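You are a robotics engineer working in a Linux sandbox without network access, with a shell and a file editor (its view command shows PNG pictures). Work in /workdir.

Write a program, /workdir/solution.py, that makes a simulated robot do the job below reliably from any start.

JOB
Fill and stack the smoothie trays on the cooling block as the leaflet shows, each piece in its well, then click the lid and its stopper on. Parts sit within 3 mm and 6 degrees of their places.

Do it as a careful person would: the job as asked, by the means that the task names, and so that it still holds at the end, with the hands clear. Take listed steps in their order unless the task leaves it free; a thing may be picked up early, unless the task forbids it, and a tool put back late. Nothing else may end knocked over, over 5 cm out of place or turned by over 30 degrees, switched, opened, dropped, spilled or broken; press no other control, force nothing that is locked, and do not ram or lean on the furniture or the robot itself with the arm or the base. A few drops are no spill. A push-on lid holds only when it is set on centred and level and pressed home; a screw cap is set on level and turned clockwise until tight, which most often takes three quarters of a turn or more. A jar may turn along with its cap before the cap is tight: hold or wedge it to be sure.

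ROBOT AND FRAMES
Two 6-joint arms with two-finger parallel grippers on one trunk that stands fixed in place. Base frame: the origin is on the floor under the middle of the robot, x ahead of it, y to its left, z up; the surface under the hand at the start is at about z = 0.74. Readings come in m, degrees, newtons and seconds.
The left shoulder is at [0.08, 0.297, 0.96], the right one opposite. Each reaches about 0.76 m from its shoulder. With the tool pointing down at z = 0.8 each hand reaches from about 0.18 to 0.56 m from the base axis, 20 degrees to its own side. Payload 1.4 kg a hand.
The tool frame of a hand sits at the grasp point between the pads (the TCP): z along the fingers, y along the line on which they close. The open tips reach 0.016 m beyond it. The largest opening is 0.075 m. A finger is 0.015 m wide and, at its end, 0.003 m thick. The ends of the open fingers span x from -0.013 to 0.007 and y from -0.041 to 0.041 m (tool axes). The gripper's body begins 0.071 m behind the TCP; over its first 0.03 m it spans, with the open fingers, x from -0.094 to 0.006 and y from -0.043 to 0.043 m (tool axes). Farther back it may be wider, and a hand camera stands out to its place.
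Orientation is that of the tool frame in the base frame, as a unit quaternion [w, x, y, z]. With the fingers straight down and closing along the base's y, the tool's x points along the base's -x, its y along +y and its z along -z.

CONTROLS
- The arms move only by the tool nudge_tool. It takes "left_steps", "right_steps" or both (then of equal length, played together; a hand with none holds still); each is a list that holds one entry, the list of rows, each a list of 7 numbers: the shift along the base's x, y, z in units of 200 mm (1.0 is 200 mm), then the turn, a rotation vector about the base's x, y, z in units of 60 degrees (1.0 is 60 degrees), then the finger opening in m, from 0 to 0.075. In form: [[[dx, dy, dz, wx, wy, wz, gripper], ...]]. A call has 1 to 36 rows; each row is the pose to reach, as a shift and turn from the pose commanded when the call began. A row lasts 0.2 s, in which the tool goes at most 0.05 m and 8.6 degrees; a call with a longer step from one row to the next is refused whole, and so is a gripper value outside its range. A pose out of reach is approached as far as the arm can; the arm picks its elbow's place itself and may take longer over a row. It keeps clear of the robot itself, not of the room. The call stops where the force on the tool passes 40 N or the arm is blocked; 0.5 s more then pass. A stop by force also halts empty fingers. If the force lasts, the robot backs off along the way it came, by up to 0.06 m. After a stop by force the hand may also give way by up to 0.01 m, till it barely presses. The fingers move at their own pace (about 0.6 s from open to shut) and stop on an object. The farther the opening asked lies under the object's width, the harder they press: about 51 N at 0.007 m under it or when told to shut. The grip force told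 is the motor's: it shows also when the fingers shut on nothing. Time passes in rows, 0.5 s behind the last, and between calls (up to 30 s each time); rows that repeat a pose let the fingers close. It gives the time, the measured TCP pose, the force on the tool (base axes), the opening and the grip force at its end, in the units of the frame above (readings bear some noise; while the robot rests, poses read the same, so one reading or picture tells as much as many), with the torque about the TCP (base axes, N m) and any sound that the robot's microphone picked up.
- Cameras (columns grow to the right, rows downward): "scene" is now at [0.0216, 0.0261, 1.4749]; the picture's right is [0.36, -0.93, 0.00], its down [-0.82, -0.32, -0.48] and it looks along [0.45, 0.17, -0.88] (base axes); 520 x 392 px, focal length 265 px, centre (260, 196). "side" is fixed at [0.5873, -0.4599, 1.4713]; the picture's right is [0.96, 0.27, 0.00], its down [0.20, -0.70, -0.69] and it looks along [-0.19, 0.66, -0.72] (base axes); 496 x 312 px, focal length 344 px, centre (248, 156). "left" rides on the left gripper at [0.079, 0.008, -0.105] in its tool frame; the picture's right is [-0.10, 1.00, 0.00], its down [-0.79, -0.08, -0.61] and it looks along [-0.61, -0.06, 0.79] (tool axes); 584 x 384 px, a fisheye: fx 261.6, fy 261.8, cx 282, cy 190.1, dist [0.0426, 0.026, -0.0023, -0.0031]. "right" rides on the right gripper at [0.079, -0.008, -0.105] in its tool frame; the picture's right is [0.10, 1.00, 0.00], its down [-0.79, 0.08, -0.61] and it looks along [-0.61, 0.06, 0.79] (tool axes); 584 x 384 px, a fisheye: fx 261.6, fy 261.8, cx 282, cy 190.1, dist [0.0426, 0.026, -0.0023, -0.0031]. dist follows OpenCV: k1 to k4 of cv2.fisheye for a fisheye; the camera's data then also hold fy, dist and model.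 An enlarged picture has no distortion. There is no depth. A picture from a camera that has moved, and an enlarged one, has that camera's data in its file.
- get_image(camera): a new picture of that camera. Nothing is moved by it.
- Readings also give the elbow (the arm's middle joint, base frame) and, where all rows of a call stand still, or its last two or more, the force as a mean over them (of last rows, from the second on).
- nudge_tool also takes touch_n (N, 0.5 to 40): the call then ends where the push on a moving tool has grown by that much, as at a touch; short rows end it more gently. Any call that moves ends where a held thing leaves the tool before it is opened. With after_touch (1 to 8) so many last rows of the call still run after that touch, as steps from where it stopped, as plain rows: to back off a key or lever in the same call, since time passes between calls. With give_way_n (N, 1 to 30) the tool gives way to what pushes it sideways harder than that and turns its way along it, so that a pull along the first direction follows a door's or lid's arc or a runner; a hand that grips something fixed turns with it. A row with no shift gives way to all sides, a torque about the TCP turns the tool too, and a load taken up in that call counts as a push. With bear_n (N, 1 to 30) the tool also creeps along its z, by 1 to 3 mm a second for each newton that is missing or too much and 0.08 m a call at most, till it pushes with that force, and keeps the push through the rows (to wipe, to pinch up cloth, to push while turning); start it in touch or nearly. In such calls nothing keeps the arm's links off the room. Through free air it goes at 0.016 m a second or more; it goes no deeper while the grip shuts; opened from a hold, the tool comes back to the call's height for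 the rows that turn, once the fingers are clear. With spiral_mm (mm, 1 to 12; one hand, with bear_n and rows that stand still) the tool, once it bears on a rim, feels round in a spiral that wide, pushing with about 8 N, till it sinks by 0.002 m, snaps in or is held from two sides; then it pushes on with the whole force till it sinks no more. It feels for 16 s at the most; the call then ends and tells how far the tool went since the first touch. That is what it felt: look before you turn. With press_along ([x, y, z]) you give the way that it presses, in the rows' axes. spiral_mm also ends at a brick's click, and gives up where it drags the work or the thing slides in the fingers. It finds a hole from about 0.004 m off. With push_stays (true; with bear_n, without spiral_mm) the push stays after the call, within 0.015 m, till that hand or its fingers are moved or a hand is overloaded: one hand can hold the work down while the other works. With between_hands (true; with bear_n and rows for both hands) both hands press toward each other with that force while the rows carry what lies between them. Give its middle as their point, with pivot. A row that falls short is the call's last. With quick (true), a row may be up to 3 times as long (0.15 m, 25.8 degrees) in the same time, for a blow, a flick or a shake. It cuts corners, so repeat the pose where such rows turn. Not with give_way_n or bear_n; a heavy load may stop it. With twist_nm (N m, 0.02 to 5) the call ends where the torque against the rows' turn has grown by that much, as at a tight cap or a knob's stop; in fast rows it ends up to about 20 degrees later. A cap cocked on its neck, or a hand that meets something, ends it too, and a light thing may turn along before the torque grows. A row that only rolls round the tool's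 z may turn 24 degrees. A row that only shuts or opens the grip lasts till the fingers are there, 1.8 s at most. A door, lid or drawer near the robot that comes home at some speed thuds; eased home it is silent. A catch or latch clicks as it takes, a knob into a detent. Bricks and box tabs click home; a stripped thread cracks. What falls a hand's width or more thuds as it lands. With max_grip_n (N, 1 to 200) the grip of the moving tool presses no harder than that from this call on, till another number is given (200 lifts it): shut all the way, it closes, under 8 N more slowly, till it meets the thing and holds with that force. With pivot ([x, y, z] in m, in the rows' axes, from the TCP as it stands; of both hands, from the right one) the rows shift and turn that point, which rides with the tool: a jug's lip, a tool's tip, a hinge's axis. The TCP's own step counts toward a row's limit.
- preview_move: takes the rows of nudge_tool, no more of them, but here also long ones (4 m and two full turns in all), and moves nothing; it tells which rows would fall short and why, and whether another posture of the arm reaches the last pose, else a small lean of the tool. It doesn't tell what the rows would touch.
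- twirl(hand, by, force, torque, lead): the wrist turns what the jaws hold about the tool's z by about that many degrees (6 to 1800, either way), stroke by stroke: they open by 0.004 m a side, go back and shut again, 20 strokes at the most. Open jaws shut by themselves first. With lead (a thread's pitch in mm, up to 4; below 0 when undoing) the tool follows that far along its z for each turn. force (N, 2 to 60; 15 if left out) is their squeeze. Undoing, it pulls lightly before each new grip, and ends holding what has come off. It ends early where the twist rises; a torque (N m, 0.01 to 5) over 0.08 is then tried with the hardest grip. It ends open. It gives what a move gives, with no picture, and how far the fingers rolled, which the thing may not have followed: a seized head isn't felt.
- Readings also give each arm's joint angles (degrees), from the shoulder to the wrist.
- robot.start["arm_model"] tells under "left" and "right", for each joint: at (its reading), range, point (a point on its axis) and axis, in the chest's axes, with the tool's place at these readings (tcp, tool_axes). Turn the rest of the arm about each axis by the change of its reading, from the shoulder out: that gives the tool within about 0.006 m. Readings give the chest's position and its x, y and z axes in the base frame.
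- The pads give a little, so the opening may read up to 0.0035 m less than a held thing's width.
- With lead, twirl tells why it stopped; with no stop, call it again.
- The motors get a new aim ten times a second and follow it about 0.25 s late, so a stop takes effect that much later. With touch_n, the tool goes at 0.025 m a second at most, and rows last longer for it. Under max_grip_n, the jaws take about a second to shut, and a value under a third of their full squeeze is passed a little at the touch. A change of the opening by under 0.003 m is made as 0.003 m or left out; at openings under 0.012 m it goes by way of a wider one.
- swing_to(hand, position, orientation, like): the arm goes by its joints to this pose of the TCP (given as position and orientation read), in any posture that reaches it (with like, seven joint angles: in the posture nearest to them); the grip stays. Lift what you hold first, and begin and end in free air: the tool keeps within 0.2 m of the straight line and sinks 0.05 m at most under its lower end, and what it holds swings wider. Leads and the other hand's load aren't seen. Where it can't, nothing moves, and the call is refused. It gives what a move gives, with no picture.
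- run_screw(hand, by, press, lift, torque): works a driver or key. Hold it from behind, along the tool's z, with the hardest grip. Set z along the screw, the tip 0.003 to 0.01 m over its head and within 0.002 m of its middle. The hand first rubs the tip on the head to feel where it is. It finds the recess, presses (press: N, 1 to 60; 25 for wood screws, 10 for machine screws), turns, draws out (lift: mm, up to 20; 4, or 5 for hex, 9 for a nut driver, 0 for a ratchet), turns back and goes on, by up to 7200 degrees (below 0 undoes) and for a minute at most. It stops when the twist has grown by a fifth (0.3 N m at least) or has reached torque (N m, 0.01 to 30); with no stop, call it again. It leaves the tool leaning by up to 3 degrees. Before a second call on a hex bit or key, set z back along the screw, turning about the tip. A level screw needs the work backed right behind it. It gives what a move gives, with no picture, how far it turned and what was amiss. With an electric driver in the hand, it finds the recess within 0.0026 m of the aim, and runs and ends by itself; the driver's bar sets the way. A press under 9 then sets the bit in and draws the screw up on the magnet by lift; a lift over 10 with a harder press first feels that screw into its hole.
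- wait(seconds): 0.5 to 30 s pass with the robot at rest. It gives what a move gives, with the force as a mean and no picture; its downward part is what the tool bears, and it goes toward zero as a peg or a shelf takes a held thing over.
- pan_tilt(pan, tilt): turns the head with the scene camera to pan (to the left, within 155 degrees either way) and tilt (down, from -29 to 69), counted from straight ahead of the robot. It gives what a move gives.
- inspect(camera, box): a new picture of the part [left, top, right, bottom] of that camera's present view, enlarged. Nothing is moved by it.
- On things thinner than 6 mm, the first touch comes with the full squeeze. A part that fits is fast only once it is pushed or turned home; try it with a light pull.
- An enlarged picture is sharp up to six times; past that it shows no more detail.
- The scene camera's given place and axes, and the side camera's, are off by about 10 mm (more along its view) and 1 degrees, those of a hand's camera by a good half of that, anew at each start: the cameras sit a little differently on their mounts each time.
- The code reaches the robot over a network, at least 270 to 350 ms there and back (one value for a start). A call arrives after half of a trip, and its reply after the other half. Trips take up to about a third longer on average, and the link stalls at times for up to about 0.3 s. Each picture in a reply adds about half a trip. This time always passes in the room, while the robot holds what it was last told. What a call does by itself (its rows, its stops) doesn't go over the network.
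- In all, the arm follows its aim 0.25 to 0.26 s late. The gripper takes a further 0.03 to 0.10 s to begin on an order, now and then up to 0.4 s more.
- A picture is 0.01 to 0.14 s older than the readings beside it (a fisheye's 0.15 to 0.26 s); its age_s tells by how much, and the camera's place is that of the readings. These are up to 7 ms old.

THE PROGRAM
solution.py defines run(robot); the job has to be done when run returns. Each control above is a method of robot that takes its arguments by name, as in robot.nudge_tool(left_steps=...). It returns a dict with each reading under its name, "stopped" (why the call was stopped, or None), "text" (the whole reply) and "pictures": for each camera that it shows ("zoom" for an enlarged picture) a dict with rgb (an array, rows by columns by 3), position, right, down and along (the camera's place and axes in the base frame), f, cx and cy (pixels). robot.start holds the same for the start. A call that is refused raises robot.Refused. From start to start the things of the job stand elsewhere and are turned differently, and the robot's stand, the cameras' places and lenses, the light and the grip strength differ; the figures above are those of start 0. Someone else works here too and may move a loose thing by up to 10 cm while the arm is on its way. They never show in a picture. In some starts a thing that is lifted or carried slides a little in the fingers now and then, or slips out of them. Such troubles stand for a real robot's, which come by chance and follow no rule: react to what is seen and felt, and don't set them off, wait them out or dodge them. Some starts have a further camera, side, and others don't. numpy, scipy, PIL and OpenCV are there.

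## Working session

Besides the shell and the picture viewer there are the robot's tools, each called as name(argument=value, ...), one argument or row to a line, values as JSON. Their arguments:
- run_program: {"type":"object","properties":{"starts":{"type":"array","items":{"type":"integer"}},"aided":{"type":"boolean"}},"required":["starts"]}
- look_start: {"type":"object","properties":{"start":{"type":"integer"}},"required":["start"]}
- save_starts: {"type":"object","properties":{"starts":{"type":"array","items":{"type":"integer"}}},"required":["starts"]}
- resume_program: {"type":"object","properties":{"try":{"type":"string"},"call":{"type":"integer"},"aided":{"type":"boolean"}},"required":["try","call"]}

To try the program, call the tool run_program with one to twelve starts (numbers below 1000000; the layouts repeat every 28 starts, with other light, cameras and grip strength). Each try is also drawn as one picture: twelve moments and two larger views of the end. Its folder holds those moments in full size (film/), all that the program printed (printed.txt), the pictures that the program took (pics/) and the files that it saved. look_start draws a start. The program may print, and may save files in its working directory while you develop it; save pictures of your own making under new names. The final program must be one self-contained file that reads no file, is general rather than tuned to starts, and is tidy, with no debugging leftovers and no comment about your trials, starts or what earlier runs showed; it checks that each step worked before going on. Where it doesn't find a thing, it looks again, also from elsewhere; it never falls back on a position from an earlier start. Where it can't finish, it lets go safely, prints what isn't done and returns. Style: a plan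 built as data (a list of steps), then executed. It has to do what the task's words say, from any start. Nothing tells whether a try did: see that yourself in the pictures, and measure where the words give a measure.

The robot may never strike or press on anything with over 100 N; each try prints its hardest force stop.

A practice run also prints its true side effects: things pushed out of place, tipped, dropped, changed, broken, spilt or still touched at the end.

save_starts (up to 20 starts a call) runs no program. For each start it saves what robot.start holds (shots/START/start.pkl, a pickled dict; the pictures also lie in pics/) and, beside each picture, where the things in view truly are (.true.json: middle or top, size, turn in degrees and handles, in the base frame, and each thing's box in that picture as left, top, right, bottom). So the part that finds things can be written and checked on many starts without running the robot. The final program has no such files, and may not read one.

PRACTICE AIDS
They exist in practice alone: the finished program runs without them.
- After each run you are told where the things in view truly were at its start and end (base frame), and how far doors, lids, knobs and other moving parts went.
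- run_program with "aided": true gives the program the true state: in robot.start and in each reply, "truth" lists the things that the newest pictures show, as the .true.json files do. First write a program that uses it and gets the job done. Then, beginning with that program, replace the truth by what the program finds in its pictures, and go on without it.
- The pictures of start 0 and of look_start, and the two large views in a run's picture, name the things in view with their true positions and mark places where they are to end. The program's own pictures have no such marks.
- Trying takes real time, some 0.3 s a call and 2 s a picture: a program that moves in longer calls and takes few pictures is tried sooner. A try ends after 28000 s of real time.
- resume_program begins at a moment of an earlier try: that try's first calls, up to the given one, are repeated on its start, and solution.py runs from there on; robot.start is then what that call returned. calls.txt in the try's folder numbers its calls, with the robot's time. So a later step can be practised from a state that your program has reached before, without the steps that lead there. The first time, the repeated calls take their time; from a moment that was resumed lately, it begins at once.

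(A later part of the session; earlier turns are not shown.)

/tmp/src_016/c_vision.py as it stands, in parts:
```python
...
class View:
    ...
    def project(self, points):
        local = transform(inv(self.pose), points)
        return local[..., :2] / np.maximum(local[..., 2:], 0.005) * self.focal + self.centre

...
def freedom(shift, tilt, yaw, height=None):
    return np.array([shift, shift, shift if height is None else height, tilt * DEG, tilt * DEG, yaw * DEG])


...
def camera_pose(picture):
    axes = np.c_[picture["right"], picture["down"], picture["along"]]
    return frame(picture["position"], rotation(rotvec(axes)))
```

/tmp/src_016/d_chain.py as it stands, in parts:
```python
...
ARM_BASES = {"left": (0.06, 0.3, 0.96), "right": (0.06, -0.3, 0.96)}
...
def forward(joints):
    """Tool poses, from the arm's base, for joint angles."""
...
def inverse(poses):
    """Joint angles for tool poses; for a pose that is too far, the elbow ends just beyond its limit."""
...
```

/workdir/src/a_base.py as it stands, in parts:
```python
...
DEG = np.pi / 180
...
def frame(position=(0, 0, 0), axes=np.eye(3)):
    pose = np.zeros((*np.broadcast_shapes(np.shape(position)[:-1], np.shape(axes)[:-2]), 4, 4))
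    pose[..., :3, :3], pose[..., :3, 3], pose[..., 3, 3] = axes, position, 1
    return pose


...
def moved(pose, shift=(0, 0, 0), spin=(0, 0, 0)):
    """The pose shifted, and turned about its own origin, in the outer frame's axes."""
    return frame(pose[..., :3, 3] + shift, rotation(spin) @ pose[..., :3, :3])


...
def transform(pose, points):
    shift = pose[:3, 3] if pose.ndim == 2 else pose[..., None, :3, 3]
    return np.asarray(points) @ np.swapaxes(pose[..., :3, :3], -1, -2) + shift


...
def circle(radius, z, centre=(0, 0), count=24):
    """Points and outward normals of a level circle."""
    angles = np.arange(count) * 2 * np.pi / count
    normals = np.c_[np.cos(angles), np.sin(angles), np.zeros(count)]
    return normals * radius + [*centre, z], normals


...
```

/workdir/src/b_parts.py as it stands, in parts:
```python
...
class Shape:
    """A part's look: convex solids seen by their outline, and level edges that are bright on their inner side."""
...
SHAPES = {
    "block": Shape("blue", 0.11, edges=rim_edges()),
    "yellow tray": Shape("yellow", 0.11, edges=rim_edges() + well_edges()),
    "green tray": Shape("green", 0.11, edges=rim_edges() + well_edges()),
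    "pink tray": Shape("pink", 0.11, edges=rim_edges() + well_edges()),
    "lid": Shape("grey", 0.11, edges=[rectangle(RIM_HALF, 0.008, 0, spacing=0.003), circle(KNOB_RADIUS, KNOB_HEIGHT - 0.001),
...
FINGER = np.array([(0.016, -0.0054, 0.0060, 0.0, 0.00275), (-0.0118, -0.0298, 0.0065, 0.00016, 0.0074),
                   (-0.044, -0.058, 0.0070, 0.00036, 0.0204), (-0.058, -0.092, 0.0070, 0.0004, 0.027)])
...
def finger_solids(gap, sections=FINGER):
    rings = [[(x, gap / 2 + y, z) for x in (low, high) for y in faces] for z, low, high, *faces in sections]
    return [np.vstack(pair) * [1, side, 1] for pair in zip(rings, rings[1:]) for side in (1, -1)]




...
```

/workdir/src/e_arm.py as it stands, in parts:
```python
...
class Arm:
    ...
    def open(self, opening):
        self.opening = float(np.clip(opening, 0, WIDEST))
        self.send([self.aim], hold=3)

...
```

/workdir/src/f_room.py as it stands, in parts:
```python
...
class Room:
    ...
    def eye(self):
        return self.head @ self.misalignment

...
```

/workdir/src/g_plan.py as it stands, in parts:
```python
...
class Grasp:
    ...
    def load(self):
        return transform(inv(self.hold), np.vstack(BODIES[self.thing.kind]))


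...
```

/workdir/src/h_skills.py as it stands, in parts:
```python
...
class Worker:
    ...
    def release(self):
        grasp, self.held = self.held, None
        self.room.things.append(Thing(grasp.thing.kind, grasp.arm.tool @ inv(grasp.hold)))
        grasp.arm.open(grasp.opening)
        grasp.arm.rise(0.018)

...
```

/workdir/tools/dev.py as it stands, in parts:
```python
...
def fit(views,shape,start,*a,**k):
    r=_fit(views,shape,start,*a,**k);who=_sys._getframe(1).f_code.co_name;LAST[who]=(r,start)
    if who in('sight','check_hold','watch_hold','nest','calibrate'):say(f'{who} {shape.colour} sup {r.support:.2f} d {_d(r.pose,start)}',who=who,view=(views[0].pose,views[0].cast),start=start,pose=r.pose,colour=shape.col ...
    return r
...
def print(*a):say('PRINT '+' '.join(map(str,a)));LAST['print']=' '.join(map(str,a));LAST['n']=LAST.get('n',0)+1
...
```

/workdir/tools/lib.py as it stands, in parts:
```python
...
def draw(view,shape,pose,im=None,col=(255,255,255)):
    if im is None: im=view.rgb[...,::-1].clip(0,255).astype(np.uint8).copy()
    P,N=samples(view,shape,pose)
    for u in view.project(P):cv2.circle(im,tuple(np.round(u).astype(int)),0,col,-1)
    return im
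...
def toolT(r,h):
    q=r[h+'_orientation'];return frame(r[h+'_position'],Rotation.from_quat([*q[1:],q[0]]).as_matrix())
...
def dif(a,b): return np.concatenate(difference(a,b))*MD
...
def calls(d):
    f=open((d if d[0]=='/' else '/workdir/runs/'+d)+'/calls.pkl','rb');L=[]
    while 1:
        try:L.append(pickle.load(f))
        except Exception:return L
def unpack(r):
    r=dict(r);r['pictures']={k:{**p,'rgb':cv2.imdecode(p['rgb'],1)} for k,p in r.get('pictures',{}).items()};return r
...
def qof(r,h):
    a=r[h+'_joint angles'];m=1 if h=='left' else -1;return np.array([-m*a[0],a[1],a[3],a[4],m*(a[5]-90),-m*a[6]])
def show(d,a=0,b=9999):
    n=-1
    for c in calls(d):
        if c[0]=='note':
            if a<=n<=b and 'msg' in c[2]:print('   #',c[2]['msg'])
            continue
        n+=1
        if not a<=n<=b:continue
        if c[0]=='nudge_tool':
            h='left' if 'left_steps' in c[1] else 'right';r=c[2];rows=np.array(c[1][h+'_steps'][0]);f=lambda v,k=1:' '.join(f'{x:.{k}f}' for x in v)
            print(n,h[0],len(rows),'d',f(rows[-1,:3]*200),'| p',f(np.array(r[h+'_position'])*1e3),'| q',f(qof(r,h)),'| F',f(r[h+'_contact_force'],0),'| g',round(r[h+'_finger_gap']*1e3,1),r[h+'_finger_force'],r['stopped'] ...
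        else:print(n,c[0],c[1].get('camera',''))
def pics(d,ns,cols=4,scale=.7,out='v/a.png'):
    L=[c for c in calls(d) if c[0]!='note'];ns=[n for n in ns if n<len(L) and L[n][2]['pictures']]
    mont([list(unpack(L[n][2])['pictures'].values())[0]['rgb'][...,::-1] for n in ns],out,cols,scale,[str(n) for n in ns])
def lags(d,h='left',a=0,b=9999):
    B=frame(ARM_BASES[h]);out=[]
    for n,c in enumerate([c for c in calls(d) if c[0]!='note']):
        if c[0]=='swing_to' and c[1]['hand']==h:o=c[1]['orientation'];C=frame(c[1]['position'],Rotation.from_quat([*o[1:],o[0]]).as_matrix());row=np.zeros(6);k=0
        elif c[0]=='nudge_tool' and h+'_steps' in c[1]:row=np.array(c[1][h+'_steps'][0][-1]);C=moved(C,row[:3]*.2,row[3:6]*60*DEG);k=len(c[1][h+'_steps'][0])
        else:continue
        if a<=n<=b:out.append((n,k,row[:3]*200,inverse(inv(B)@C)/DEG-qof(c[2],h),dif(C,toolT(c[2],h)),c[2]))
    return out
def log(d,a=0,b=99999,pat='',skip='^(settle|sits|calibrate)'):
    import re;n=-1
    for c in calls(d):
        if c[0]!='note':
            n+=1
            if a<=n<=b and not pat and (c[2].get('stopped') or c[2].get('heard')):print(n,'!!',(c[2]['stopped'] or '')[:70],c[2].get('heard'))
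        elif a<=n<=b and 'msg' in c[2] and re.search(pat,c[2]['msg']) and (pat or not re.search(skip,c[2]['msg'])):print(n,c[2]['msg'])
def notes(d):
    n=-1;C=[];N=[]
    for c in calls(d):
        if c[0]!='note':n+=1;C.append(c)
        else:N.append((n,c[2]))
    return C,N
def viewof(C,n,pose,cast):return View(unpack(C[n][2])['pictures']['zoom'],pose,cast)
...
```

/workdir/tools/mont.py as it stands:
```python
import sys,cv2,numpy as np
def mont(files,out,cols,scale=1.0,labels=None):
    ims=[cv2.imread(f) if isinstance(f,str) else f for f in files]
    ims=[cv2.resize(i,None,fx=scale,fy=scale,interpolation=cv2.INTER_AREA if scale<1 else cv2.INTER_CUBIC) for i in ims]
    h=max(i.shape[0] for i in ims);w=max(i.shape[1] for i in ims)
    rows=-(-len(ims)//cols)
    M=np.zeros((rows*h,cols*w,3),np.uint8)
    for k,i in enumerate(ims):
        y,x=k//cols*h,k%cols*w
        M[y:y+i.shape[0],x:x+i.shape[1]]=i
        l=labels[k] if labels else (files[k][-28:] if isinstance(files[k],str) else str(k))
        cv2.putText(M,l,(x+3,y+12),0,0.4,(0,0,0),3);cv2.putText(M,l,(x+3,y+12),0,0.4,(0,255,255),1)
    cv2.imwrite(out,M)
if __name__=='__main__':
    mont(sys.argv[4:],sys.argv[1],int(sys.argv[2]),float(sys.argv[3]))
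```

```bash
cd /workdir && cp -r src /tmp/src_024 && tools/r <<'E' | cut -c1-150
from lib import *
log('024_start10',1195,1330,skip='^(settle|sits|calibrate|sight)')
E
```

```text
1195 survey b/y/g/p/l lid1 sto1 hol1
1195 === stopper on the lid
1195 choose left stopper at [495.7 -177.9 758.5] yaw 158 tilt 0.0 cost 8.9 w 0.014 lean 38 direct True
1199 resting stopper sup 0.79 [499.4 -176.8 757.4] yaw 161 tilt 0.2 floors [0.750]
1199 approach left stopper at [499.4 -176.8 757.4] yaw 161 tilt 0.2 cost 10.1 w 0.014 lean 37 direct True
1204 shut gap 12.8 force 17.2
1206 check_hold blue sup 0.70 d [1.6 0.9 0.8 -0.1 1.6 0.8]
1207 carried to [440.8 185.3 879.7] yaw -171 tilt 0.0 lean 39
1209 check_hold blue sup 0.69 d [-0.1 0.1 0.2 -0.0 -0.2 0.1]
1211 lowered h 14.0 miss 1.5 off [-0.2 -1.3 15.1 0.5 1.4 -0.3]
1213 check_hold blue sup 0.69 d [-0.1 -0.0 0.2 0.0 -0.1 0.2]
1215 lowered h 0.0 miss 0.3 off [0.2 -0.2 0.1 0.4 1.3 -0.4]
1218 check_hold blue sup 0.68 d [-0.1 0.0 0.0 -0.2 -0.2 -0.5]
1225 press False calls 7
1226 PRINT stopper on the lid: the stopper did not click
1229 survey b/y/g/p/l lid1 hol1
1229 === stopper on the lid
1230 carried to [440.8 185.3 879.7] yaw -171 tilt 0.0 lean 39
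1232 check_hold blue sup 0.77 d [-3.1 -0.0 -0.4 0.4 -14.8 0.4]
1234 lowered h 14.0 miss 1.5 off [0.9 -0.2 15.9 -0.1 0.3 -0.2]
1236 check_hold blue sup 0.88 d [-0.6 -0.0 0.3 0.3 -4.0 0.3]
1238 lowered h 0.0 miss 0.4 off [0.1 0.3 -0.1 -0.7 -3.0 -0.2]
1241 check_hold blue sup 0.84 d [-0.1 -0.0 0.1 0.1 -1.0 0.1]
1248 press False calls 7
1249 PRINT stopper on the lid: the stopper did not click
1252 survey b/y/g/p/l lid1 hol1
1252 === stopper on the lid
1253 carried to [440.8 185.3 879.7] yaw -171 tilt 0.0 lean 19
1255 check_hold blue sup 0.77 d [-2.2 -0.1 0.7 -0.3 -7.2 -2.0]
1257 lowered h 14.0 miss 0.6 off [0.5 0.2 13.8 -0.0 0.0 0.3]
1259 check_hold blue sup 0.88 d [-0.4 0.0 0.1 -0.6 -3.1 0.5]
1262 lowered h 0.0 miss 0.3 off [-0.1 0.1 -0.4 -0.7 -2.8 0.1]
1265 check_hold blue sup 0.83 d [-0.1 -0.0 -0.0 -0.1 -1.0 -0.2]
1272 press False calls 7
1273 PRINT stopper on the lid: the stopper did not click
1276 survey b/y/g/p/l lid1 hol1
1276 === stopper on the lid
1277 carried to [440.8 185.3 879.7] yaw -141 tilt 0.0 lean 8
1279 check_hold blue sup 0.89 d [-0.3 -0.0 0.0 0.3 -1.4 -0.3]
1281 lowered h 14.0 miss 1.2 off [-0.3 -0.8 12.5 -0.2 0.2 0.1]
1283 check_hold blue sup 0.85 d [0.0 0.0 -0.1 -0.0 -0.6 -0.1]
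1286 lowered h 0.0 miss 0.5 off [-0.1 -0.4 -0.0 -0.1 -0.1 0.3]
1289 check_hold blue sup 0.86 d [0.1 -0.0 -0.1 -0.0 -0.1 -0.1]
1292 !!  snap
1293 press True calls 4
1300 survey b/y/g/p/l lid1 sto1 hol1
1300 PRINT All steps are done.
```

```bash
cd /workdir && tools/r <<'E' | cut -c1-150
from lib import *
show('024_start10',1216,1225)
show('024_start10',1263,1272)
show('024_start10',1287,1293)
pics('024_start10',[1213,1218,1241,1265,1289],5,.45)
E
```

```text
1216 l 9 d -1.0 -2.5 -17.6 | p 433.8 197.5 901.8 | q -13.4 7.4 119.2 18.6 -5.7 4.6 | F -2 -0 4 | g 12.6 27.0  
1217 inspect left
   # sight grey sup 0.72 d [1.0 -0.3 1.1 0.4 0.1 0.2]
1218 inspect left
   # check_hold blue sup 0.68 d [-0.1 0.0 0.0 -0.2 -0.2 -0.5]
1219 l 8 d -29.0 7.8 -16.5 | p 433.0 198.2 900.9 | q -13.4 7.5 119.2 18.8 -5.6 4.7 | F 0 -1 5 | g 12.6 27.0  
1220 l 8 d -25.6 7.3 -19.3 | p 431.4 198.6 899.8 | q -13.5 7.5 119.3 19.1 -5.4 4.7 | F 1 0 12 | g 12.6 27.4  
1221 l 8 d -26.8 7.5 -15.9 | p 428.8 199.4 897.5 | q -13.6 7.6 119.5 19.5 -5.2 4.8 | F -1 1 17 | g 12.6 26.3  
1222 l 8 d -27.6 7.7 -12.5 | p 425.5 201.1 891.0 | q -13.5 8.2 119.8 19.7 -5.1 4.8 | F -1 -0 21 | g 12.6 27.3  
1223 l 8 d -28.0 7.8 -9.0 | p 421.0 203.6 887.9 | q -13.4 8.4 120.0 20.7 -4.7 4.9 | F 2 -0 27 | g 12.8 28.0  
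1224 l 8 d -23.3 6.5 -4.9 | p 420.4 204.4 887.2 | q -13.4 8.4 120.0 20.8 -4.6 5.0 | F 2 -1 31 | g 12.8 27.7  
1225 l 8 d 162.9 -45.9 92.4 | p 428.7 199.5 897.9 | q -13.4 7.4 119.6 19.4 -5.4 4.6 | F -1 0 1 | g 12.8 27.9  
   # press False calls 7
1263 l 9 d 3.9 -1.7 -17.8 | p 434.7 198.5 903.5 | q -14.7 28.7 85.1 57.5 -2.5 5.5 | F -4 1 5 | g 12.8 28.1  
1264 inspect left
   # sight grey sup 0.74 d [-0.2 0.1 0.0 0.0 0.0 0.1]
1265 inspect left
   # check_hold blue sup 0.83 d [-0.1 -0.0 -0.0 -0.1 -1.0 -0.2]
1266 l 8 d -4.9 1.7 -2.6 | p 434.5 198.5 903.4 | q -14.8 28.7 85.1 57.6 -2.4 5.5 | F -2 1 6 | g 12.8 28.0  
1267 l 8 d -6.4 2.0 -14.0 | p 434.4 198.5 902.8 | q -14.8 28.8 85.1 57.6 -2.4 5.5 | F -3 0 11 | g 12.8 27.9  
1268 l 8 d -6.9 2.1 -13.6 | p 434.3 198.9 902.3 | q -14.7 28.8 85.1 57.5 -2.3 5.5 | F 0 0 18 | g 12.8 27.8  
1269 l 8 d -7.5 2.3 -13.2 | p 434.1 199.2 902.0 | q -14.7 28.9 85.1 57.6 -2.2 5.5 | F -1 0 24 | g 12.8 27.5  
1270 l 8 d -8.0 2.4 -12.7 | p 431.8 200.0 896.6 | q -14.7 29.5 85.5 57.6 -2.3 5.6 | F 0 -0 28 | g 12.8 27.9  
1271 l 8 d -7.0 2.1 -10.3 | p 431.7 200.3 896.0 | q -14.7 29.5 85.6 57.5 -2.2 5.5 | F -0 0 32 | g 12.8 27.5  
1272 l 8 d 43.4 -13.4 82.8 | p 434.8 198.7 903.8 | q -14.7 28.6 85.1 57.5 -2.5 5.5 | F -2 -0 0 | g 12.8 27.9  
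   # press False calls 7
1287 l 9 d -7.3 1.4 -25.0 | p 434.3 198.5 901.2 | q -12.9 34.5 77.2 66.2 0.5 -22.1 | F -4 1 2 | g 12.8 28.0  
1288 inspect left
   # sight grey sup 0.77 d [-0.7 1.1 0.0 0.1 0.1 0.1]
1289 inspect left
   # check_hold blue sup 0.86 d [0.1 -0.0 -0.1 -0.0 -0.1 -0.1]
1290 l 8 d 1.1 1.9 -5.2 | p 434.5 198.8 901.0 | q -12.9 34.5 77.2 66.1 0.5 -22.1 | F 1 0 6 | g 12.8 28.3  
1291 l 8 d -1.6 2.0 -14.3 | p 434.6 198.8 899.8 | q -13.0 34.6 77.3 66.0 0.7 -22.1 | F -1 0 12 | g 12.8 28.6  
1292 l 8 d -2.2 2.1 -14.2 | p 434.7 198.5 898.7 | q -13.0 34.6 77.5 65.7 0.7 -22.1 | F 0 0 17 | g 12.8 28.1  
1293 l 8 d 5.0 -6.5 47.6 | p 434.5 198.2 900.2 | q -13.0 34.5 77.4 65.9 0.4 -22.1 | F -2 1 -2 | g 12.8 28.4  
   # press True calls 4
```

View /workdir/v/a.png

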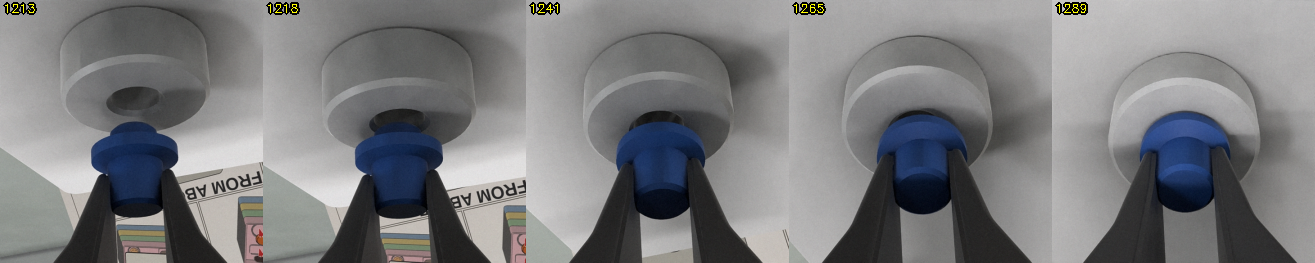

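```bash
cd /workdir && sed -n 1,58p tools/lib.py | grep -n "^def " ; tools/r <<'E' | cut -c1-150
from lib import *
C,N=notes('024_start10')
ims=[]
for n,k in N:
    if n in(1206,1209,1213) and k.get('who')=='check_hold':
        v=viewof(C,n,*k['view']);P=k['pose'];im=v.rgb.copy();im=(np.clip(im/im.max(),0,1)**.6*255).astype(np.uint8)
        c=v.project(P[:3,3]);s=5;x0,y0=int(c[0]-110),int(c[1]-100)
        im=cv2.resize(im[y0:y0+130,x0:x0+220],None,fx=s,fy=s,interpolation=cv2.INTER_CUBIC)
        for (r,z),col in zip([(.006,-.004),(.006,-.006),(.006,-.008)],[(255,0,0),(0,255,0),(255,255,0)]):
            for p in v.project(transform(P,circle(r,z,count=40)[0])):cv2.circle(im,(int((p[0]-x0+.5)*s),int((p[1]-y0+.5)*s)),2,col,-1)
        ims.append(im)
mont(ims[1:],'v/a.png',2,.6,['a','b'])
E
```

```text
6:def draw(view,shape,pose,im=None,col=(255,255,255)):
11:def crop(im,uv,r,size=240):
13:def toolT(r,h):
15:def survey_logs():
23:def edge_pixels(v,sh,pose,reach=.001):
27:def sdist(v,solids,pose,u):
34:def dif(a,b): return np.concatenate(difference(a,b))*MD
36:def plot(series,xr,yr,dx,dy,size=(420,280)):
43:def bundle(solids,d,colour,items,fr,sd=3,its=4):
56:def calls(d):
```

View /workdir/v/a.png

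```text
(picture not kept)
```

```bash
cd /workdir
tools/r <<'E' | cut -c1-170
from lib import *
show('024_start1',490,500)
print()
log('024_start10',560,569,skip='^(sits|calibrate)');show('024_start10',567,567)
log('024_start10',622,628,skip='^(sits|calibrate)');show('024_start10',627,627)
print()
for n in(538,680,694):log('024_start23',n-3,n,skip='^(sits|calibrate|survey|===)');show('024_start23',n-1,n)
C,N=notes('024_start23');print(C[538][2]['text'][:400])
E
```

```text
490 l 8 d 10.1 -2.7 35.9 | p 448.2 185.3 817.5 | q -17.2 33.9 97.6 35.0 5.3 -13.7 | F -2 0 -2 | g 2.3 60.4  
   # PRINT yellow tray on the block: the yellow tray did not drop into the block
491 l 6 d -4.4 0.3 -4.2 | p 448.2 184.4 817.3 | q -17.3 33.9 97.6 35.0 5.3 -13.7 | F 2 -1 -0 | g 2.3 59.9  
492 l 18 d -105.5 350.7 69.9 | p 340.0 533.6 875.6 | q 41.6 33.0 85.9 61.2 -0.6 -12.8 | F -0 -0 -3 | g 2.3 60.2  
493 inspect scene
   # survey b ban6 apr3 dat4 nut2 gre1 pin1 blo1 lid1 sto1 hol1
494 l 6 d -3.6 -1.7 -12.5 | p 340.4 533.4 874.9 | q 41.6 33.1 85.9 61.0 -0.5 -12.8 | F -2 -1 -0 | g 2.3 60.2  
495 l 6 d 0.3 0.7 -0.8 | p 340.3 533.7 874.8 | q 41.6 33.1 85.9 61.0 -0.5 -12.8 | F -1 -1 -1 | g 2.3 59.9  
496 l 4 d 0.0 0.0 0.0 | p 340.3 533.8 874.9 | q 41.6 33.1 85.9 61.0 -0.5 -12.7 | F -0 -1 -0 | g 22.4 0.0  
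497 l 8 d 2.4 -1.3 21.3 | p 341.0 532.8 892.9 | q 41.4 33.0 82.0 65.9 -0.5 -12.8 | F -2 -2 -1 | g 22.4 0.1  
498 l 16 d -369.8 -3.9 82.0 | p -26.2 537.2 976.3 | q 109.9 5.4 99.9 74.9 0.1 -0.2 | F 0 2 1 | g 22.4 0.0  
   # PRINT Not done: yellow tray on the block; date in the yellow tray (long 1); date in the yellow tray (long 2); banana in the yellow tray (middle); banana in the yello

562 survey b/y/g ban3 apr3 dat2 nut2 gre1 pin1 lid1 sto1 hol1
562 === nut in the green tray (long 1)
562 choose left nut at [230.7 -134.4 753.0] yaw 92 tilt 0.0 cost 4.7 w 0.02 lean 8 direct True
566 resting nut sup 0.72 [234.2 -132.0 748.0] yaw 92 tilt 0.0 floors [0.740 0.750]
567 PRINT nut in the green tray (long 1): the left arm did not get there: out of reach
567 l 25 d 4.7 3.7 -7.0 | p 234.8 -127.8 835.0 | q -75.2 42.6 80.9 53.3 5.8 101.8 | F 0 -1 1 | g 51.4 0.0  
   # PRINT nut in the green tray (long 1): the left arm did not get there: out of reach
622 survey b/y/g ban3 apr3 dat2 nut2 gre1 pin1 lid1 sto1 hol1
622 === nut in the green tray (long 2)
622 choose left nut at [230.7 -134.4 753.0] yaw 92 tilt 0.0 cost 4.5 w 0.02 lean 8 direct True
626 resting nut sup 0.72 [234.1 -132.5 748.0] yaw 92 tilt 0.0 floors [0.740 0.750]
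627 PRINT nut in the green tray (long 2): the left arm did not get there: out of reach
627 l 25 d 4.7 3.2 -7.0 | p 234.4 -127.1 833.7 | q -75.3 42.8 80.9 53.5 6.0 101.8 | F 0 -1 1 | g 50.8 0.1  
   # PRINT nut in the green tray (long 2): the left arm did not get there: out of reach

537 resting date sup 0.84 [282.9 -86.2 749.8] yaw 88 tilt 63.0 floors [0.740 0.750]
538 PRINT date in the pink tray (long 1): the left arm did not get there: out of reach
537 inspect left
   # resting date sup 0.84 [282.9 -86.2 749.8] yaw 88 tilt 63.0 floors [0.740 0.750]
538 l 22 d -3.0 12.1 -8.1 | p 265.8 -110.4 818.1 | q -67.0 39.3 89.6 35.8 22.6 -59.5 | F -0 -0 2 | g 51.5 0.0  
   # PRINT date in the pink tray (long 1): the left arm did not get there: out of reach
679 resting date sup 0.80 [285.7 -86.2 748.7] yaw 91 tilt 59.7 floors [0.740 0.750]
680 PRINT date in the pink tray (long 2): the left arm did not get there: out of reach
679 inspect left
   # resting date sup 0.80 [285.7 -86.2 748.7] yaw 91 tilt 59.7 floors [0.740 0.750]
680 l 23 d -3.0 10.6 -6.3 | p 272.4 -115.1 851.7 | q -72.7 33.8 96.0 35.3 12.9 100.4 | F 1 -0 2 | g 51.5 0.0  
   # PRINT date in the pink tray (long 2): the left arm did not get there: out of reach
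693 resting date sup 0.80 [284.6 -86.9 749.3] yaw 91 tilt 60.7 floors [0.740 0.750]
694 PRINT date in the pink tray (long 2): the left arm did not get there: out of reach
693 inspect left
   # resting date sup 0.80 [284.6 -86.9 749.3] yaw 91 tilt 60.7 floors [0.740 0.750]
694 l 19 d -3.6 0.3 13.9 | p 272.3 -110.2 806.7 | q -69.7 39.5 94.3 35.5 4.6 101.4 | F 0 -4 -2 | g 51.1 0.0  
   # PRINT date in the pink tray (long 2): the left arm did not get there: out of reach
time_s: 1158.5
left_position: [0.2658, -0.1104, 0.8181]
left_orientation: [0.233, 0.038, 0.971, -0.03]
left_contact_force: [-0.4, -0.5, 1.8]
left_torque: [0.02, 0.01, -0.03]
left_finger_gap: 0.0515
left_finger_force: 0.0
left_joint angles: [67.0, 39.3, 0.0, 89.6, 35.8, 112.6, 59.5]
left_elbow: [0.133, 0.1279, 1.164]
left hand out of reach, approached as far as the arm can: row 17 (row 17: the arm 
```

```bash
cd /workdir && tools/r <<'E' | cut -c1-420
from lib import *
for d,ns in(('024_start23',(538,680,694)),('024_start10',(567,627))):
    C,N=notes(d);L={l[0]:l for l in lags(d)}
    for n in ns:
        t=C[n][2]['text'];i=t.index('out of reach');print(t[i+45:i+330].split('\n')[0])
        prev=max(k for k in L if k<n);q=(L[prev][3]+qof(L[prev][5],'left'))*DEG
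        rows=np.array(C[n][1]['left_steps'][0]);P=moved(forward(q),rows[:,:3]*.2,rows[:,3:6]*60*DEG);J=inverse(P)/DEG
        print('  roll',J[:,5].round(0),'x',(P[:,0,3].min()+.06).round(3),'z',(P[:,2,3]+.96).min().round(3),(P[:,2,3]+.96).max().round(3))
E
```

```text
Traceback (most recent call last):
  File "<stdin>", line 3, in <module>
  File "/workdir/tools/lib.py", line 92, in lags
    elif c[0]=='nudge_tool' and h+'_steps' in c[1]:row=np.array(c[1][h+'_steps'][0][-1]);C=moved(C,row[:3]*.2,row[3:6]*60*DEG);k=len(c[1][h+'_steps'][0])
                                                                                                 ^
UnboundLocalError: cannot access local variable 'C' where it is not associated with a value
```

```bash
cd /workdir && sed -i 's/B=frame(ARM_BASES\[h\]);out=\[\]/B=frame(ARM_BASES[h]);out=[];C=np.eye(4)/' tools/lib.py && tools/r <<'E' | cut -c1-420
from lib import *
for d,ns in(('024_start23',(538,680,694)),('024_start10',(567,627))):
    C,N=notes(d);L={l[0]:l for l in lags(d)}
    for n in ns:
        t=C[n][2]['text'];i=t.index('out of reach');print(t[i+45:i+330].split('\n')[0])
        prev=max(k for k in L if k<n);q=(L[prev][3]+qof(L[prev][5],'left'))*DEG
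        rows=np.array(C[n][1]['left_steps'][0]);P=moved(forward(q),rows[:,:3]*.2,rows[:,3:6]*60*DEG);J=inverse(P)/DEG
        k=int(t[i:].split('row')[1].strip('s ').split()[0].strip(','))-1
        W=transform(frame(ARM_BASES['left'])@P[k],np.array([[0,0,0],[-.044,0,-.166],[.079,0,-.115]]))
        print('  q',J[k].round(0),W.round(3).tolist())
E
```

```text
n: row 17 (row 17: the arm would meet the robot's body; short by 0.007 m and 1.0 degrees)
  q [-67.  41.  91.  34.  23. -60.] [[0.266, -0.102, 0.8], [0.231, -0.097, 0.968], [0.144, -0.092, 0.867]]
n: row 17 (row 17: the arm would meet the robot's body; short by 0.024 m and 1.0 degrees)
  q [-73.  37.  99.  31.  13. 101.] [[0.269, -0.108, 0.816], [0.18, -0.092, 0.962], [0.312, -0.08, 0.946]]
n: row 14 (row 14: the arm would meet the robot's body; short by 0.004 m and 2.0 degrees)
  q [-70.  37.  96.  35.   4. 105.] [[0.267, -0.112, 0.817], [0.201, -0.088, 0.973], [0.33, -0.083, 0.938]]
n: row 19 (row 19: the arm would meet the robot's body; short by 0.022 m and 1.0 degrees)
  q [-75.  45.  83.  50.   6. 102.] [[0.232, -0.12, 0.806], [0.172, -0.123, 0.967], [0.299, -0.117, 0.928]]
n: row 19 (row 19: the arm would meet the robot's body; short by 0.021 m and 1.0 degrees)
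  q [-75.  45.  83.  50.   6. 102.] [[0.232, -0.121, 0.806], [0.172, -0.124, 0.967], [0.299, -0.118, 0.928]]
```

```bash
cd /workdir && tools/r <<'E' | cut -c1-170
from lib import *
log('024_start5',52,64,skip='^(sits|calibrate)');show('024_start5',57,63)
log('024_start5',104,160,skip='^(sits|calibrate|survey|===)')
E
```

```text
53 survey b ban6 apr3 dat4 nut7 yel1 gre1 pin1 blo1 lid1 sto1 hol1
53 === yellow tray on the block
53 choose left yellow tray at [631.6 672.1 785.9] yaw 60 tilt 0.1 cost 6.0 w 0.003 lean 38 direct True
55 sight yellow sup 0.59 d [2.0 -0.8 -0.4 0.7 -0.3 0.1]
55 approach left yellow tray at [633.7 671.3 785.5] yaw 60 tilt 0.8 cost 6.1 w 0.003 lean 38 direct True
57 settle 1 calls miss 0.1/2.5 off [0.0 -0.1 -0.1 -0.7 0.8 0.1]
62 settle 5 calls miss 4.1/1.0 off [3.2 1.8 2.8 0.8 -1.4 0.1]
63 PRINT yellow tray on the block: the fingers did not get round the yellow tray
57 l 6 d 0.9 -6.0 4.3 | p 556.2 651.7 793.1 | q 32.7 64.4 53.7 26.6 16.0 -24.7 | F 2 2 0 | g 21.8 0.0  
   # settle 1 calls miss 0.1/2.5 off [0.0 -0.1 -0.1 -0.7 0.8 0.1]
58 l 11 d -2.6 3.4 -15.7 | p 559.0 655.0 781.2 | q 32.8 64.4 57.6 20.4 15.9 -24.7 | F 3 1 2 | g 21.8 0.1  
59 l 8 d -3.8 -1.6 -3.0 | p 559.2 655.5 781.2 | q 32.8 64.4 57.8 20.1 15.9 -24.7 | F 4 3 2 | g 21.8 0.1  
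60 l 8 d -3.3 -2.1 -2.6 | p 559.1 655.5 781.0 | q 32.8 64.3 58.2 19.7 16.0 -24.7 | F 4 2 4 | g 21.8 0.0  
61 l 7 d -1.0 -0.3 0.0 | p 558.7 655.7 781.0 | q 32.9 64.0 58.7 19.1 16.0 -24.7 | F 5 3 2 | g 21.8 0.1  
62 l 8 d -1.6 0.2 -0.2 | p 558.2 656.2 781.0 | q 32.9 64.0 58.9 19.0 16.0 -24.7 | F 6 3 2 | g 22.2 0.1  
   # settle 5 calls miss 4.1/1.0 off [3.2 1.8 2.8 0.8 -1.4 0.1]
63 l 9 d 14.6 8.4 35.7 | p 561.1 656.9 804.0 | q 32.8 63.9 52.9 26.3 16.1 -25.0 | F -1 -0 -0 | g 21.8 0.1  
   # PRINT yellow tray on the block: the fingers did not get round the yellow tray
104 choose left date at [485.0 134.5 758.0] yaw -167 tilt 0.0 cost 1.9 w 0.02 lean 15 direct True
107 resting date sup 0.65 [482.7 136.6 757.4] yaw -165 tilt 0.0 floors [0.750]
107 approach left date at [482.7 136.6 757.4] yaw -165 tilt 0.0 cost 2.0 w 0.02 lean 15 direct True
108 settle 0 calls miss 2.2/2.5 off [0.2 -1.0 3.3 0.8 2.0 -0.2]
113 settle 5 calls miss 5.5/1.0 off [2.0 -2.4 7.4 -1.6 -3.6 -0.3]
114 PRINT date in the yellow tray (long 1): the fingers did not get round the date
121 choose left date at [401.8 -89.2 758.0] yaw -169 tilt 0.0 cost 2.8 w 0.02 lean 23 direct True
124 resting date sup 0.70 [402.9 -89.5 758.2] yaw -169 tilt 9.0 floors [0.750]
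126 resting date sup 0.66 [400.1 -86.4 758.2] yaw -167 tilt 0.1 floors [0.750]
128 resting date sup 0.70 [401.9 -89.6 758.1] yaw -169 tilt 8.9 floors [0.750]
128 PRINT date in the yellow tray (long 1): no steady grasp was found for the date
135 choose left date at [491.9 5.2 758.0] yaw -171 tilt 0.0 cost 2.9 w 0.02 lean 23 direct True
138 resting date sup 0.80 [491.0 5.2 758.0] yaw -172 tilt 13.5 floors [0.750]
140 resting date sup 0.70 [490.1 6.8 757.6] yaw -170 tilt 0.1 floors [0.750]
142 resting date sup 0.81 [489.4 4.6 758.5] yaw -172 tilt 13.3 floors [0.750]
142 PRINT date in the yellow tray (long 1): no steady grasp was found for the date
149 choose left date at [485.1 134.6 758.0] yaw -167 tilt 0.0 cost 5.4 w 0.02 lean 15 direct True
152 resting date sup 0.65 [483.3 136.6 757.6] yaw -166 tilt 0.0 floors [0.750]
152 approach left date at [483.3 136.6 757.6] yaw -166 tilt 0.0 cost 3.5 w 0.02 lean 15 direct True
153 settle 0 calls miss 1.9/2.5 off [-1.2 -0.3 2.3 0.7 2.2 -0.1]
158 settle 5 calls miss 5.7/1.0 off [3.2 -2.1 6.8 -1.6 -4.1 -0.2]
159 PRINT date in the yellow tray (long 1): the fingers did not get round the date
```

```bash
cd /workdir && tools/r <<'E' | cut -c1-170
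from lib import *
C,N=notes('024_start5')
for t in C[107][2]['truth']:
    if 'date' in t['name'] or 'block' in t['name'] or 'board' in t['name'] or 'nut' in t['name']:print(t['name'],t['centre'],t['size'],t['yaw'],t['tilt'])
ims=[];lab=[]
for n,k in N:
    if n in(107,124,138,140) and k.get('who')=='resting':
        for p,c,m in k['views'][:1]:
            v=viewof(C,m,p,c);ims.append(draw(v,SHAPES['date'],k['pose']));lab.append(str(m))
ims.append(unpack(C[101][2])['pictures']['zoom']['rgb'][...,::-1]);lab.append('101')
mont(ims,'v/a.png',5,.6,lab)
log('024_start5',0,40,pat='calibrate')
show('024_start5',108,113)
E
```

```text
cooling block [0.511, 0.287, 0.755] [0.18, 0.125, 0.03] -179.0 0
large date [0.489, 0.004, 0.758] [0.04, 0.02, 0.016] -170.0 0
large date [0.537, -0.066, 0.758] [0.04, 0.02, 0.016] 115.0 0
brazil nut [0.485, -0.09, 0.758] [0.04, 0.02, 0.016] -1.0 0
brazil nut [0.486, -0.038, 0.758] [0.04, 0.02, 0.016] 1.0 0
29 calibrate pink sup 0.78 d [5.1 -1.8 -7.8 -1.5 -1.6 2.4]
31 calibrate yellow sup 0.79 d [2.7 2.1 2.7 -0.1 0.4 0.1]
33 calibrate green sup 0.77 d [-3.6 -6.5 -2.7 1.2 -0.6 -0.0]
35 calibrate grey sup 0.89 d [-10.7 -7.7 -6.0 -0.1 -0.3 0.1]
37 calibrate grey sup 0.92 d [1.5 6.1 1.0 0.3 0.7 -0.1]
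108 l 10 d 3.2 4.0 -15.8 | p 480.9 131.3 779.5 | q -21.1 48.3 81.6 39.5 7.3 -37.7 | F -4 2 0 | g 31.4 0.0  
   # settle 0 calls miss 2.2/2.5 off [0.2 -1.0 3.3 0.8 2.0 -0.2]
109 l 13 d -0.4 0.8 -14.3 | p 484.0 130.7 767.7 | q -21.0 47.5 86.5 32.2 7.2 -37.6 | F 3 -2 5 | g 31.4 0.0  
110 l 8 d 0.2 0.5 0.8 | p 484.0 130.9 767.9 | q -21.0 47.1 87.3 31.3 7.1 -37.6 | F 2 -2 5 | g 31.4 0.1  
111 l 8 d -0.7 0.7 -1.2 | p 483.8 131.0 767.9 | q -21.0 46.5 88.5 30.1 7.1 -37.6 | F 3 -3 6 | g 31.4 0.1  
112 l 8 d -0.2 0.9 -0.6 | p 483.6 131.2 768.2 | q -20.9 45.7 90.0 28.3 6.9 -37.7 | F 1 -3 5 | g 31.4 0.1  
113 l 8 d 0.6 3.0 -0.3 | p 483.6 131.9 768.5 | q -20.9 44.8 91.8 26.4 7.0 -37.7 | F 0 -2 6 | g 31.4 0.1  
   # settle 5 calls miss 5.5/1.0 off [2.0 -2.4 7.4 -1.6 -3.6 -0.3]
```

View /workdir/v/a.png

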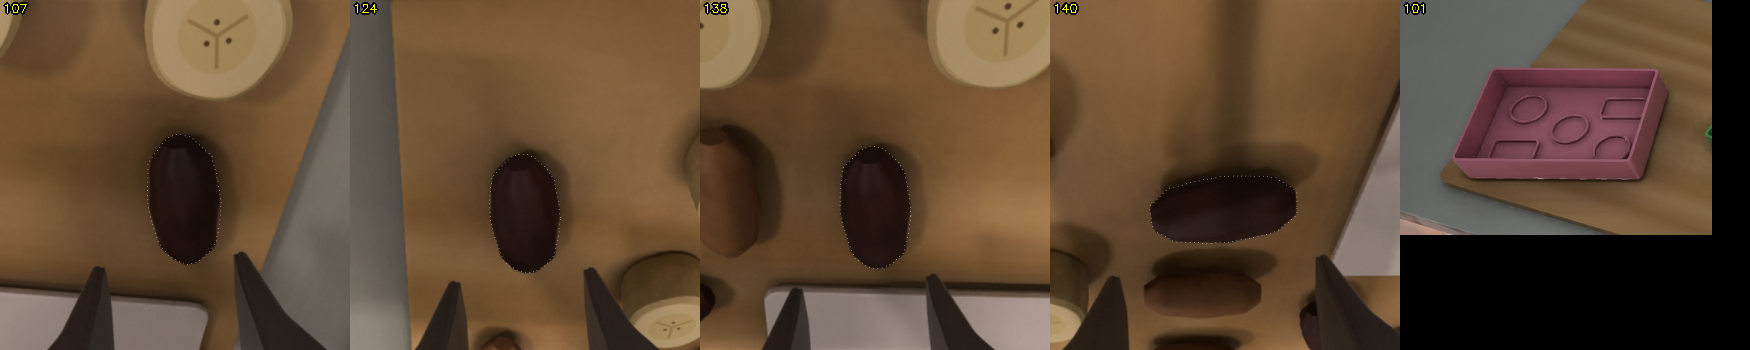

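```bash
cd /workdir && tools/r <<'E' | cut -c1-200
from lib import *
import pickle
def head(d,k=75):
    f=open(f'runs/{d}/calls.pkl','rb');C=[];N=[]
    while len(C)<k:
        c=pickle.load(f)
        (N.append((len(C)-1,c[2])) if c[0]=='note' else C.append(c))
    return C,N
np.set_printoptions(linewidth=200,suppress=True)
for s in(1,2,5,7,10,11,13,18,21,23,24,26):
    C,N=head(f'024_start{s}');st=[k['state'] for n,k in N if 'state' in k][-1];r=unpack(C[0][2])
    out=[]
    for a,h in zip(st['arms'],('left','right')):
        m0=inv(toolT(r,h))@camera_pose(r['pictures'][h]);out.append(dif(a[2],m0).round(1))
    v=st['arms'][0][0];print(s,*out,(v[:6]/DEG).round(1),(v[6:9]*1e3).round(0),(v[9:14]/DEG).round(1))
pics('024_start5',[3,6,107],3,.6)
C,N=notes('024_start5');print([(n,c[0]) for n,c in enumerate(C[:10])])
E
```

```text
1 [ 0.1  1.1 -0.6 -0.3  0.3  0.2] [ 1.3  5.4  4.9  0.1  0.5 -0.2] [ 0.6  0.1  0.   3.5 -1.6  0.9] [12. 17. -1.] [ 0.  -0.8  0.4 -0.5  0.1]
2 [ 5.4 -3.   0.8  0.3  0.4 -0.1] [-8.4  0.9 11.9  0.6  0.4 -0.5] [ 0.6  0.   0.   0.7 -0.7 -2.1] [-2.  0. -0.] [ 0.  -0.8  0.2 -0.3  0. ]
5 [ 4.6 -4.9  2.4  0.8  0.1 -0.8] [ 2.  -1.   0.  -0.   0.6  0. ] [-0.  -0.2 -0.2  1.1  1.3  3. ] [-3. -4.  4.] [-0.1 -1.  -0.2 -0.7  0. ]
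7 [ 1.5 -7.4 -0.6  1.   0.4 -0.8] [ 6.3 -5.5 -2.5 -0.   0.6  0.3] [-1.6 -0.  -0.1  2.8  2.5 -3.7] [ 3. 10.  1.] [-0.1 -0.9 -0.2 -1.4 -0. ]
10 [-5.2  0.3  5.2 -0.5  0.3  0.4] [-3.5  2.8 -0.3 -0.3  0.1  0.2] [-0.4 -0.1 -0.2 -1.8  0.7  0.5] [  6. -11.   1.] [ 0.1 -1.   0.5 -0.3  0.1]
11 [-5.  -1.2  2.   0.1  0.2 -0.3] [ 1.7  2.4  3.1  0.8  0.3 -0.6] [ 1.5  0.1  0.  -0.3 -3.1 -3.1] [-2.  4. -2.] [ 0.3 -1.4  0.1 -1.  -0. ]
13 [-4.2 -4.5  3.7  0.3  0.7 -0.2] [ 1.1 -2.7  2.8  0.7  0.9 -0.2] [-0.3  0.1  0.1 -0.1  0.6  1.4] [-8.  9. -1.] [-0.1 -1.3  0.3 -0.1  0.1]
18 [ 4.3 -5.  -9.1 -0.3  0.4 -0.1] [-3.3  0.4  3.8  0.3  0.4  0. ] [0.9 0.2 0.1 1.3 0.6 2.4] [-1. 13. -2.] [ 0.5 -1.2  0.  -0.1  0. ]
21 [ 1.7 -0.2  5.2 -0.2  0.2 -0.2] [ 0.6 -5.9 -0.6 -0.2  0.2  0.4] [ 0.3  0.   0.1 -0.8  1.8 -1.3] [-6. -6. -0.] [-0.  -1.   0.  -0.4  0. ]
23 [-5.5  4.7  4.8 -0.2  0.7  0.2] [-1.5 -3.1 -2.5  0.3  0.5  0.2] [ 0.2  0.1  0.   2.3 -0.3 -1.6] [ 5.  2. -1.] [-0.1 -0.9  0.1 -0.8  0. ]
24 [-2.4 -4.1  0.9  0.2  0.2 -0.5] [-14.2  -3.6  11.5  -0.    0.3   0.2] [-0.7  0.1  0.1  1.5  0.1 -0.7] [  2. -10.  -1.] [ 0.2 -1.3 -0.5 -0.3 -0. ]
26 [ 6.8 -3.  -9.4 -0.3 -0.2  0.2] [ 1.5 -3.  -2.3  0.   0.1  0.1] [ 0.5  0.  -0.1 -0.8 -1.8 -2.1] [1. 3. 0.] [ 0.2 -0.9  0.1 -0.5  0. ]
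[(0, 'start'), (1, 'pan_tilt'), (2, 'get_image'), (3, 'nudge_tool'), (4, 'swing_to'), (5, 'nudge_tool'), (6, 'swing_to'), (7, 'swing_to'), (8, 'nudge_tool'), (9, 'inspect')]
```

```bash
cd /workdir && cat >> tools/lib.py <<'E'
def head(d,k=75):
    f=open(f'runs/{d}/calls.pkl','rb');C=[];N=[]
    while len(C)<k:
        try:c=pickle.load(f)
        except EOFError:break
        (N.append((len(C)-1,c[2])) if c[0]=='note' else C.append(c))
    return C,N
np.set_printoptions(linewidth=200,suppress=True)
E
cat > tools/t10.py <<'E'
from lib import *
ims=[];lab=[]
for d in sorted(glob.glob(f'runs/{sys.argv[1]}_*')):
    C,N=head(d[5:],25);r=unpack(C[0][2]);o=[]
    for h in('left','right'):
        n=[n for n,c in enumerate(C) if c[1].get('camera')==h][0];m0=inv(toolT(r,h))@camera_pose(r['pictures'][h]);v=viewof(C,n,m0,np.array([-.055,.04]))
        sh=Shape("dark",0.05,finger_solids(C[n-1][2][h+'_finger_gap'],FINGER[:3]),roughness=0.00025);f=fit([v],sh,np.eye(4),freedom(0.005,0.6,0.6),0.016)
        o.append(f'{f.support:.2f} {dif(inv(f.pose)@m0,m0).round(1)}');ims.append((f.support,draw(v,sh,f.pose),d[14:]+h))
    print(d[14:],*o)
ims.sort(key=lambda x:x[0]);mont([i[1] for i in ims[:4]],'v/a.png',4,.8,[i[2] for i in ims[:4]])
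E
tools/r tools/t10.py 024
```

```text
1 0.63 [ 0.1  1.1 -0.6 -0.3  0.3  0.2] 0.70 [ 1.3  5.4  4.9  0.1  0.5 -0.2]
10 0.60 [-5.2  0.3  5.2 -0.5  0.3  0.4] 0.66 [-3.5  2.8 -0.3 -0.3  0.1  0.2]
11 0.61 [-5.  -1.2  2.   0.1  0.2 -0.3] 0.40 [ 1.7  2.4  3.1  0.8  0.3 -0.6]
13 0.64 [-4.2 -4.5  3.7  0.3  0.7 -0.2] 0.70 [ 1.1 -2.7  2.8  0.7  0.9 -0.2]
18 0.65 [ 4.3 -5.  -9.1 -0.3  0.4 -0.1] 0.67 [-3.3  0.4  3.8  0.3  0.4  0. ]
2 0.68 [ 5.4 -3.   0.8  0.3  0.4 -0.1] 0.62 [-8.4  0.9 11.9  0.6  0.4 -0.5]
21 0.67 [ 1.7 -0.2  5.2 -0.2  0.2 -0.2] 0.68 [ 0.6 -5.9 -0.6 -0.2  0.2  0.4]
23 0.66 [-5.5  4.7  4.8 -0.2  0.7  0.2] 0.66 [-1.5 -3.1 -2.5  0.3  0.5  0.2]
24 0.59 [-2.4 -4.1  0.9  0.2  0.2 -0.5] 0.64 [-14.2  -3.6  11.5  -0.    0.3   0.2]
26 0.64 [ 6.8 -3.  -9.4 -0.3 -0.2  0.2] 0.66 [ 1.5 -3.  -2.3  0.   0.1  0.1]
5 0.44 [ 4.6 -4.9  2.4  0.8  0.1 -0.8] 0.72 [ 2.  -1.   0.  -0.   0.6  0. ]
7 0.43 [ 1.5 -7.4 -0.6  1.   0.4 -0.8] 0.70 [ 6.3 -5.5 -2.5 -0.   0.6  0.3]
```

View /workdir/v/a.png

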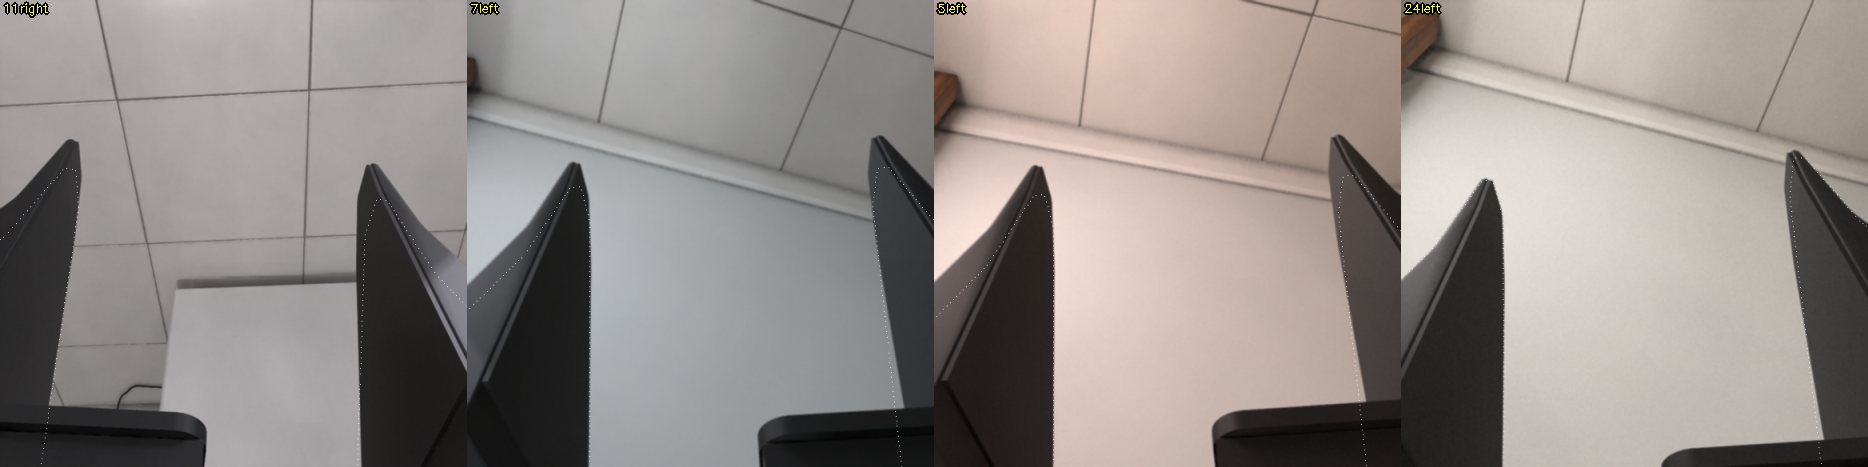

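```bash
cd /workdir && awk '/^def freedom/,/^def blobs/' src/c_vision.py | head -130
```

```text
def freedom(shift, tilt, yaw, height=None):
    return np.array([shift, shift, shift if height is None else height, tilt * DEG, tilt * DEG, yaw * DEG])


def blobs(mask, opening=3):
```

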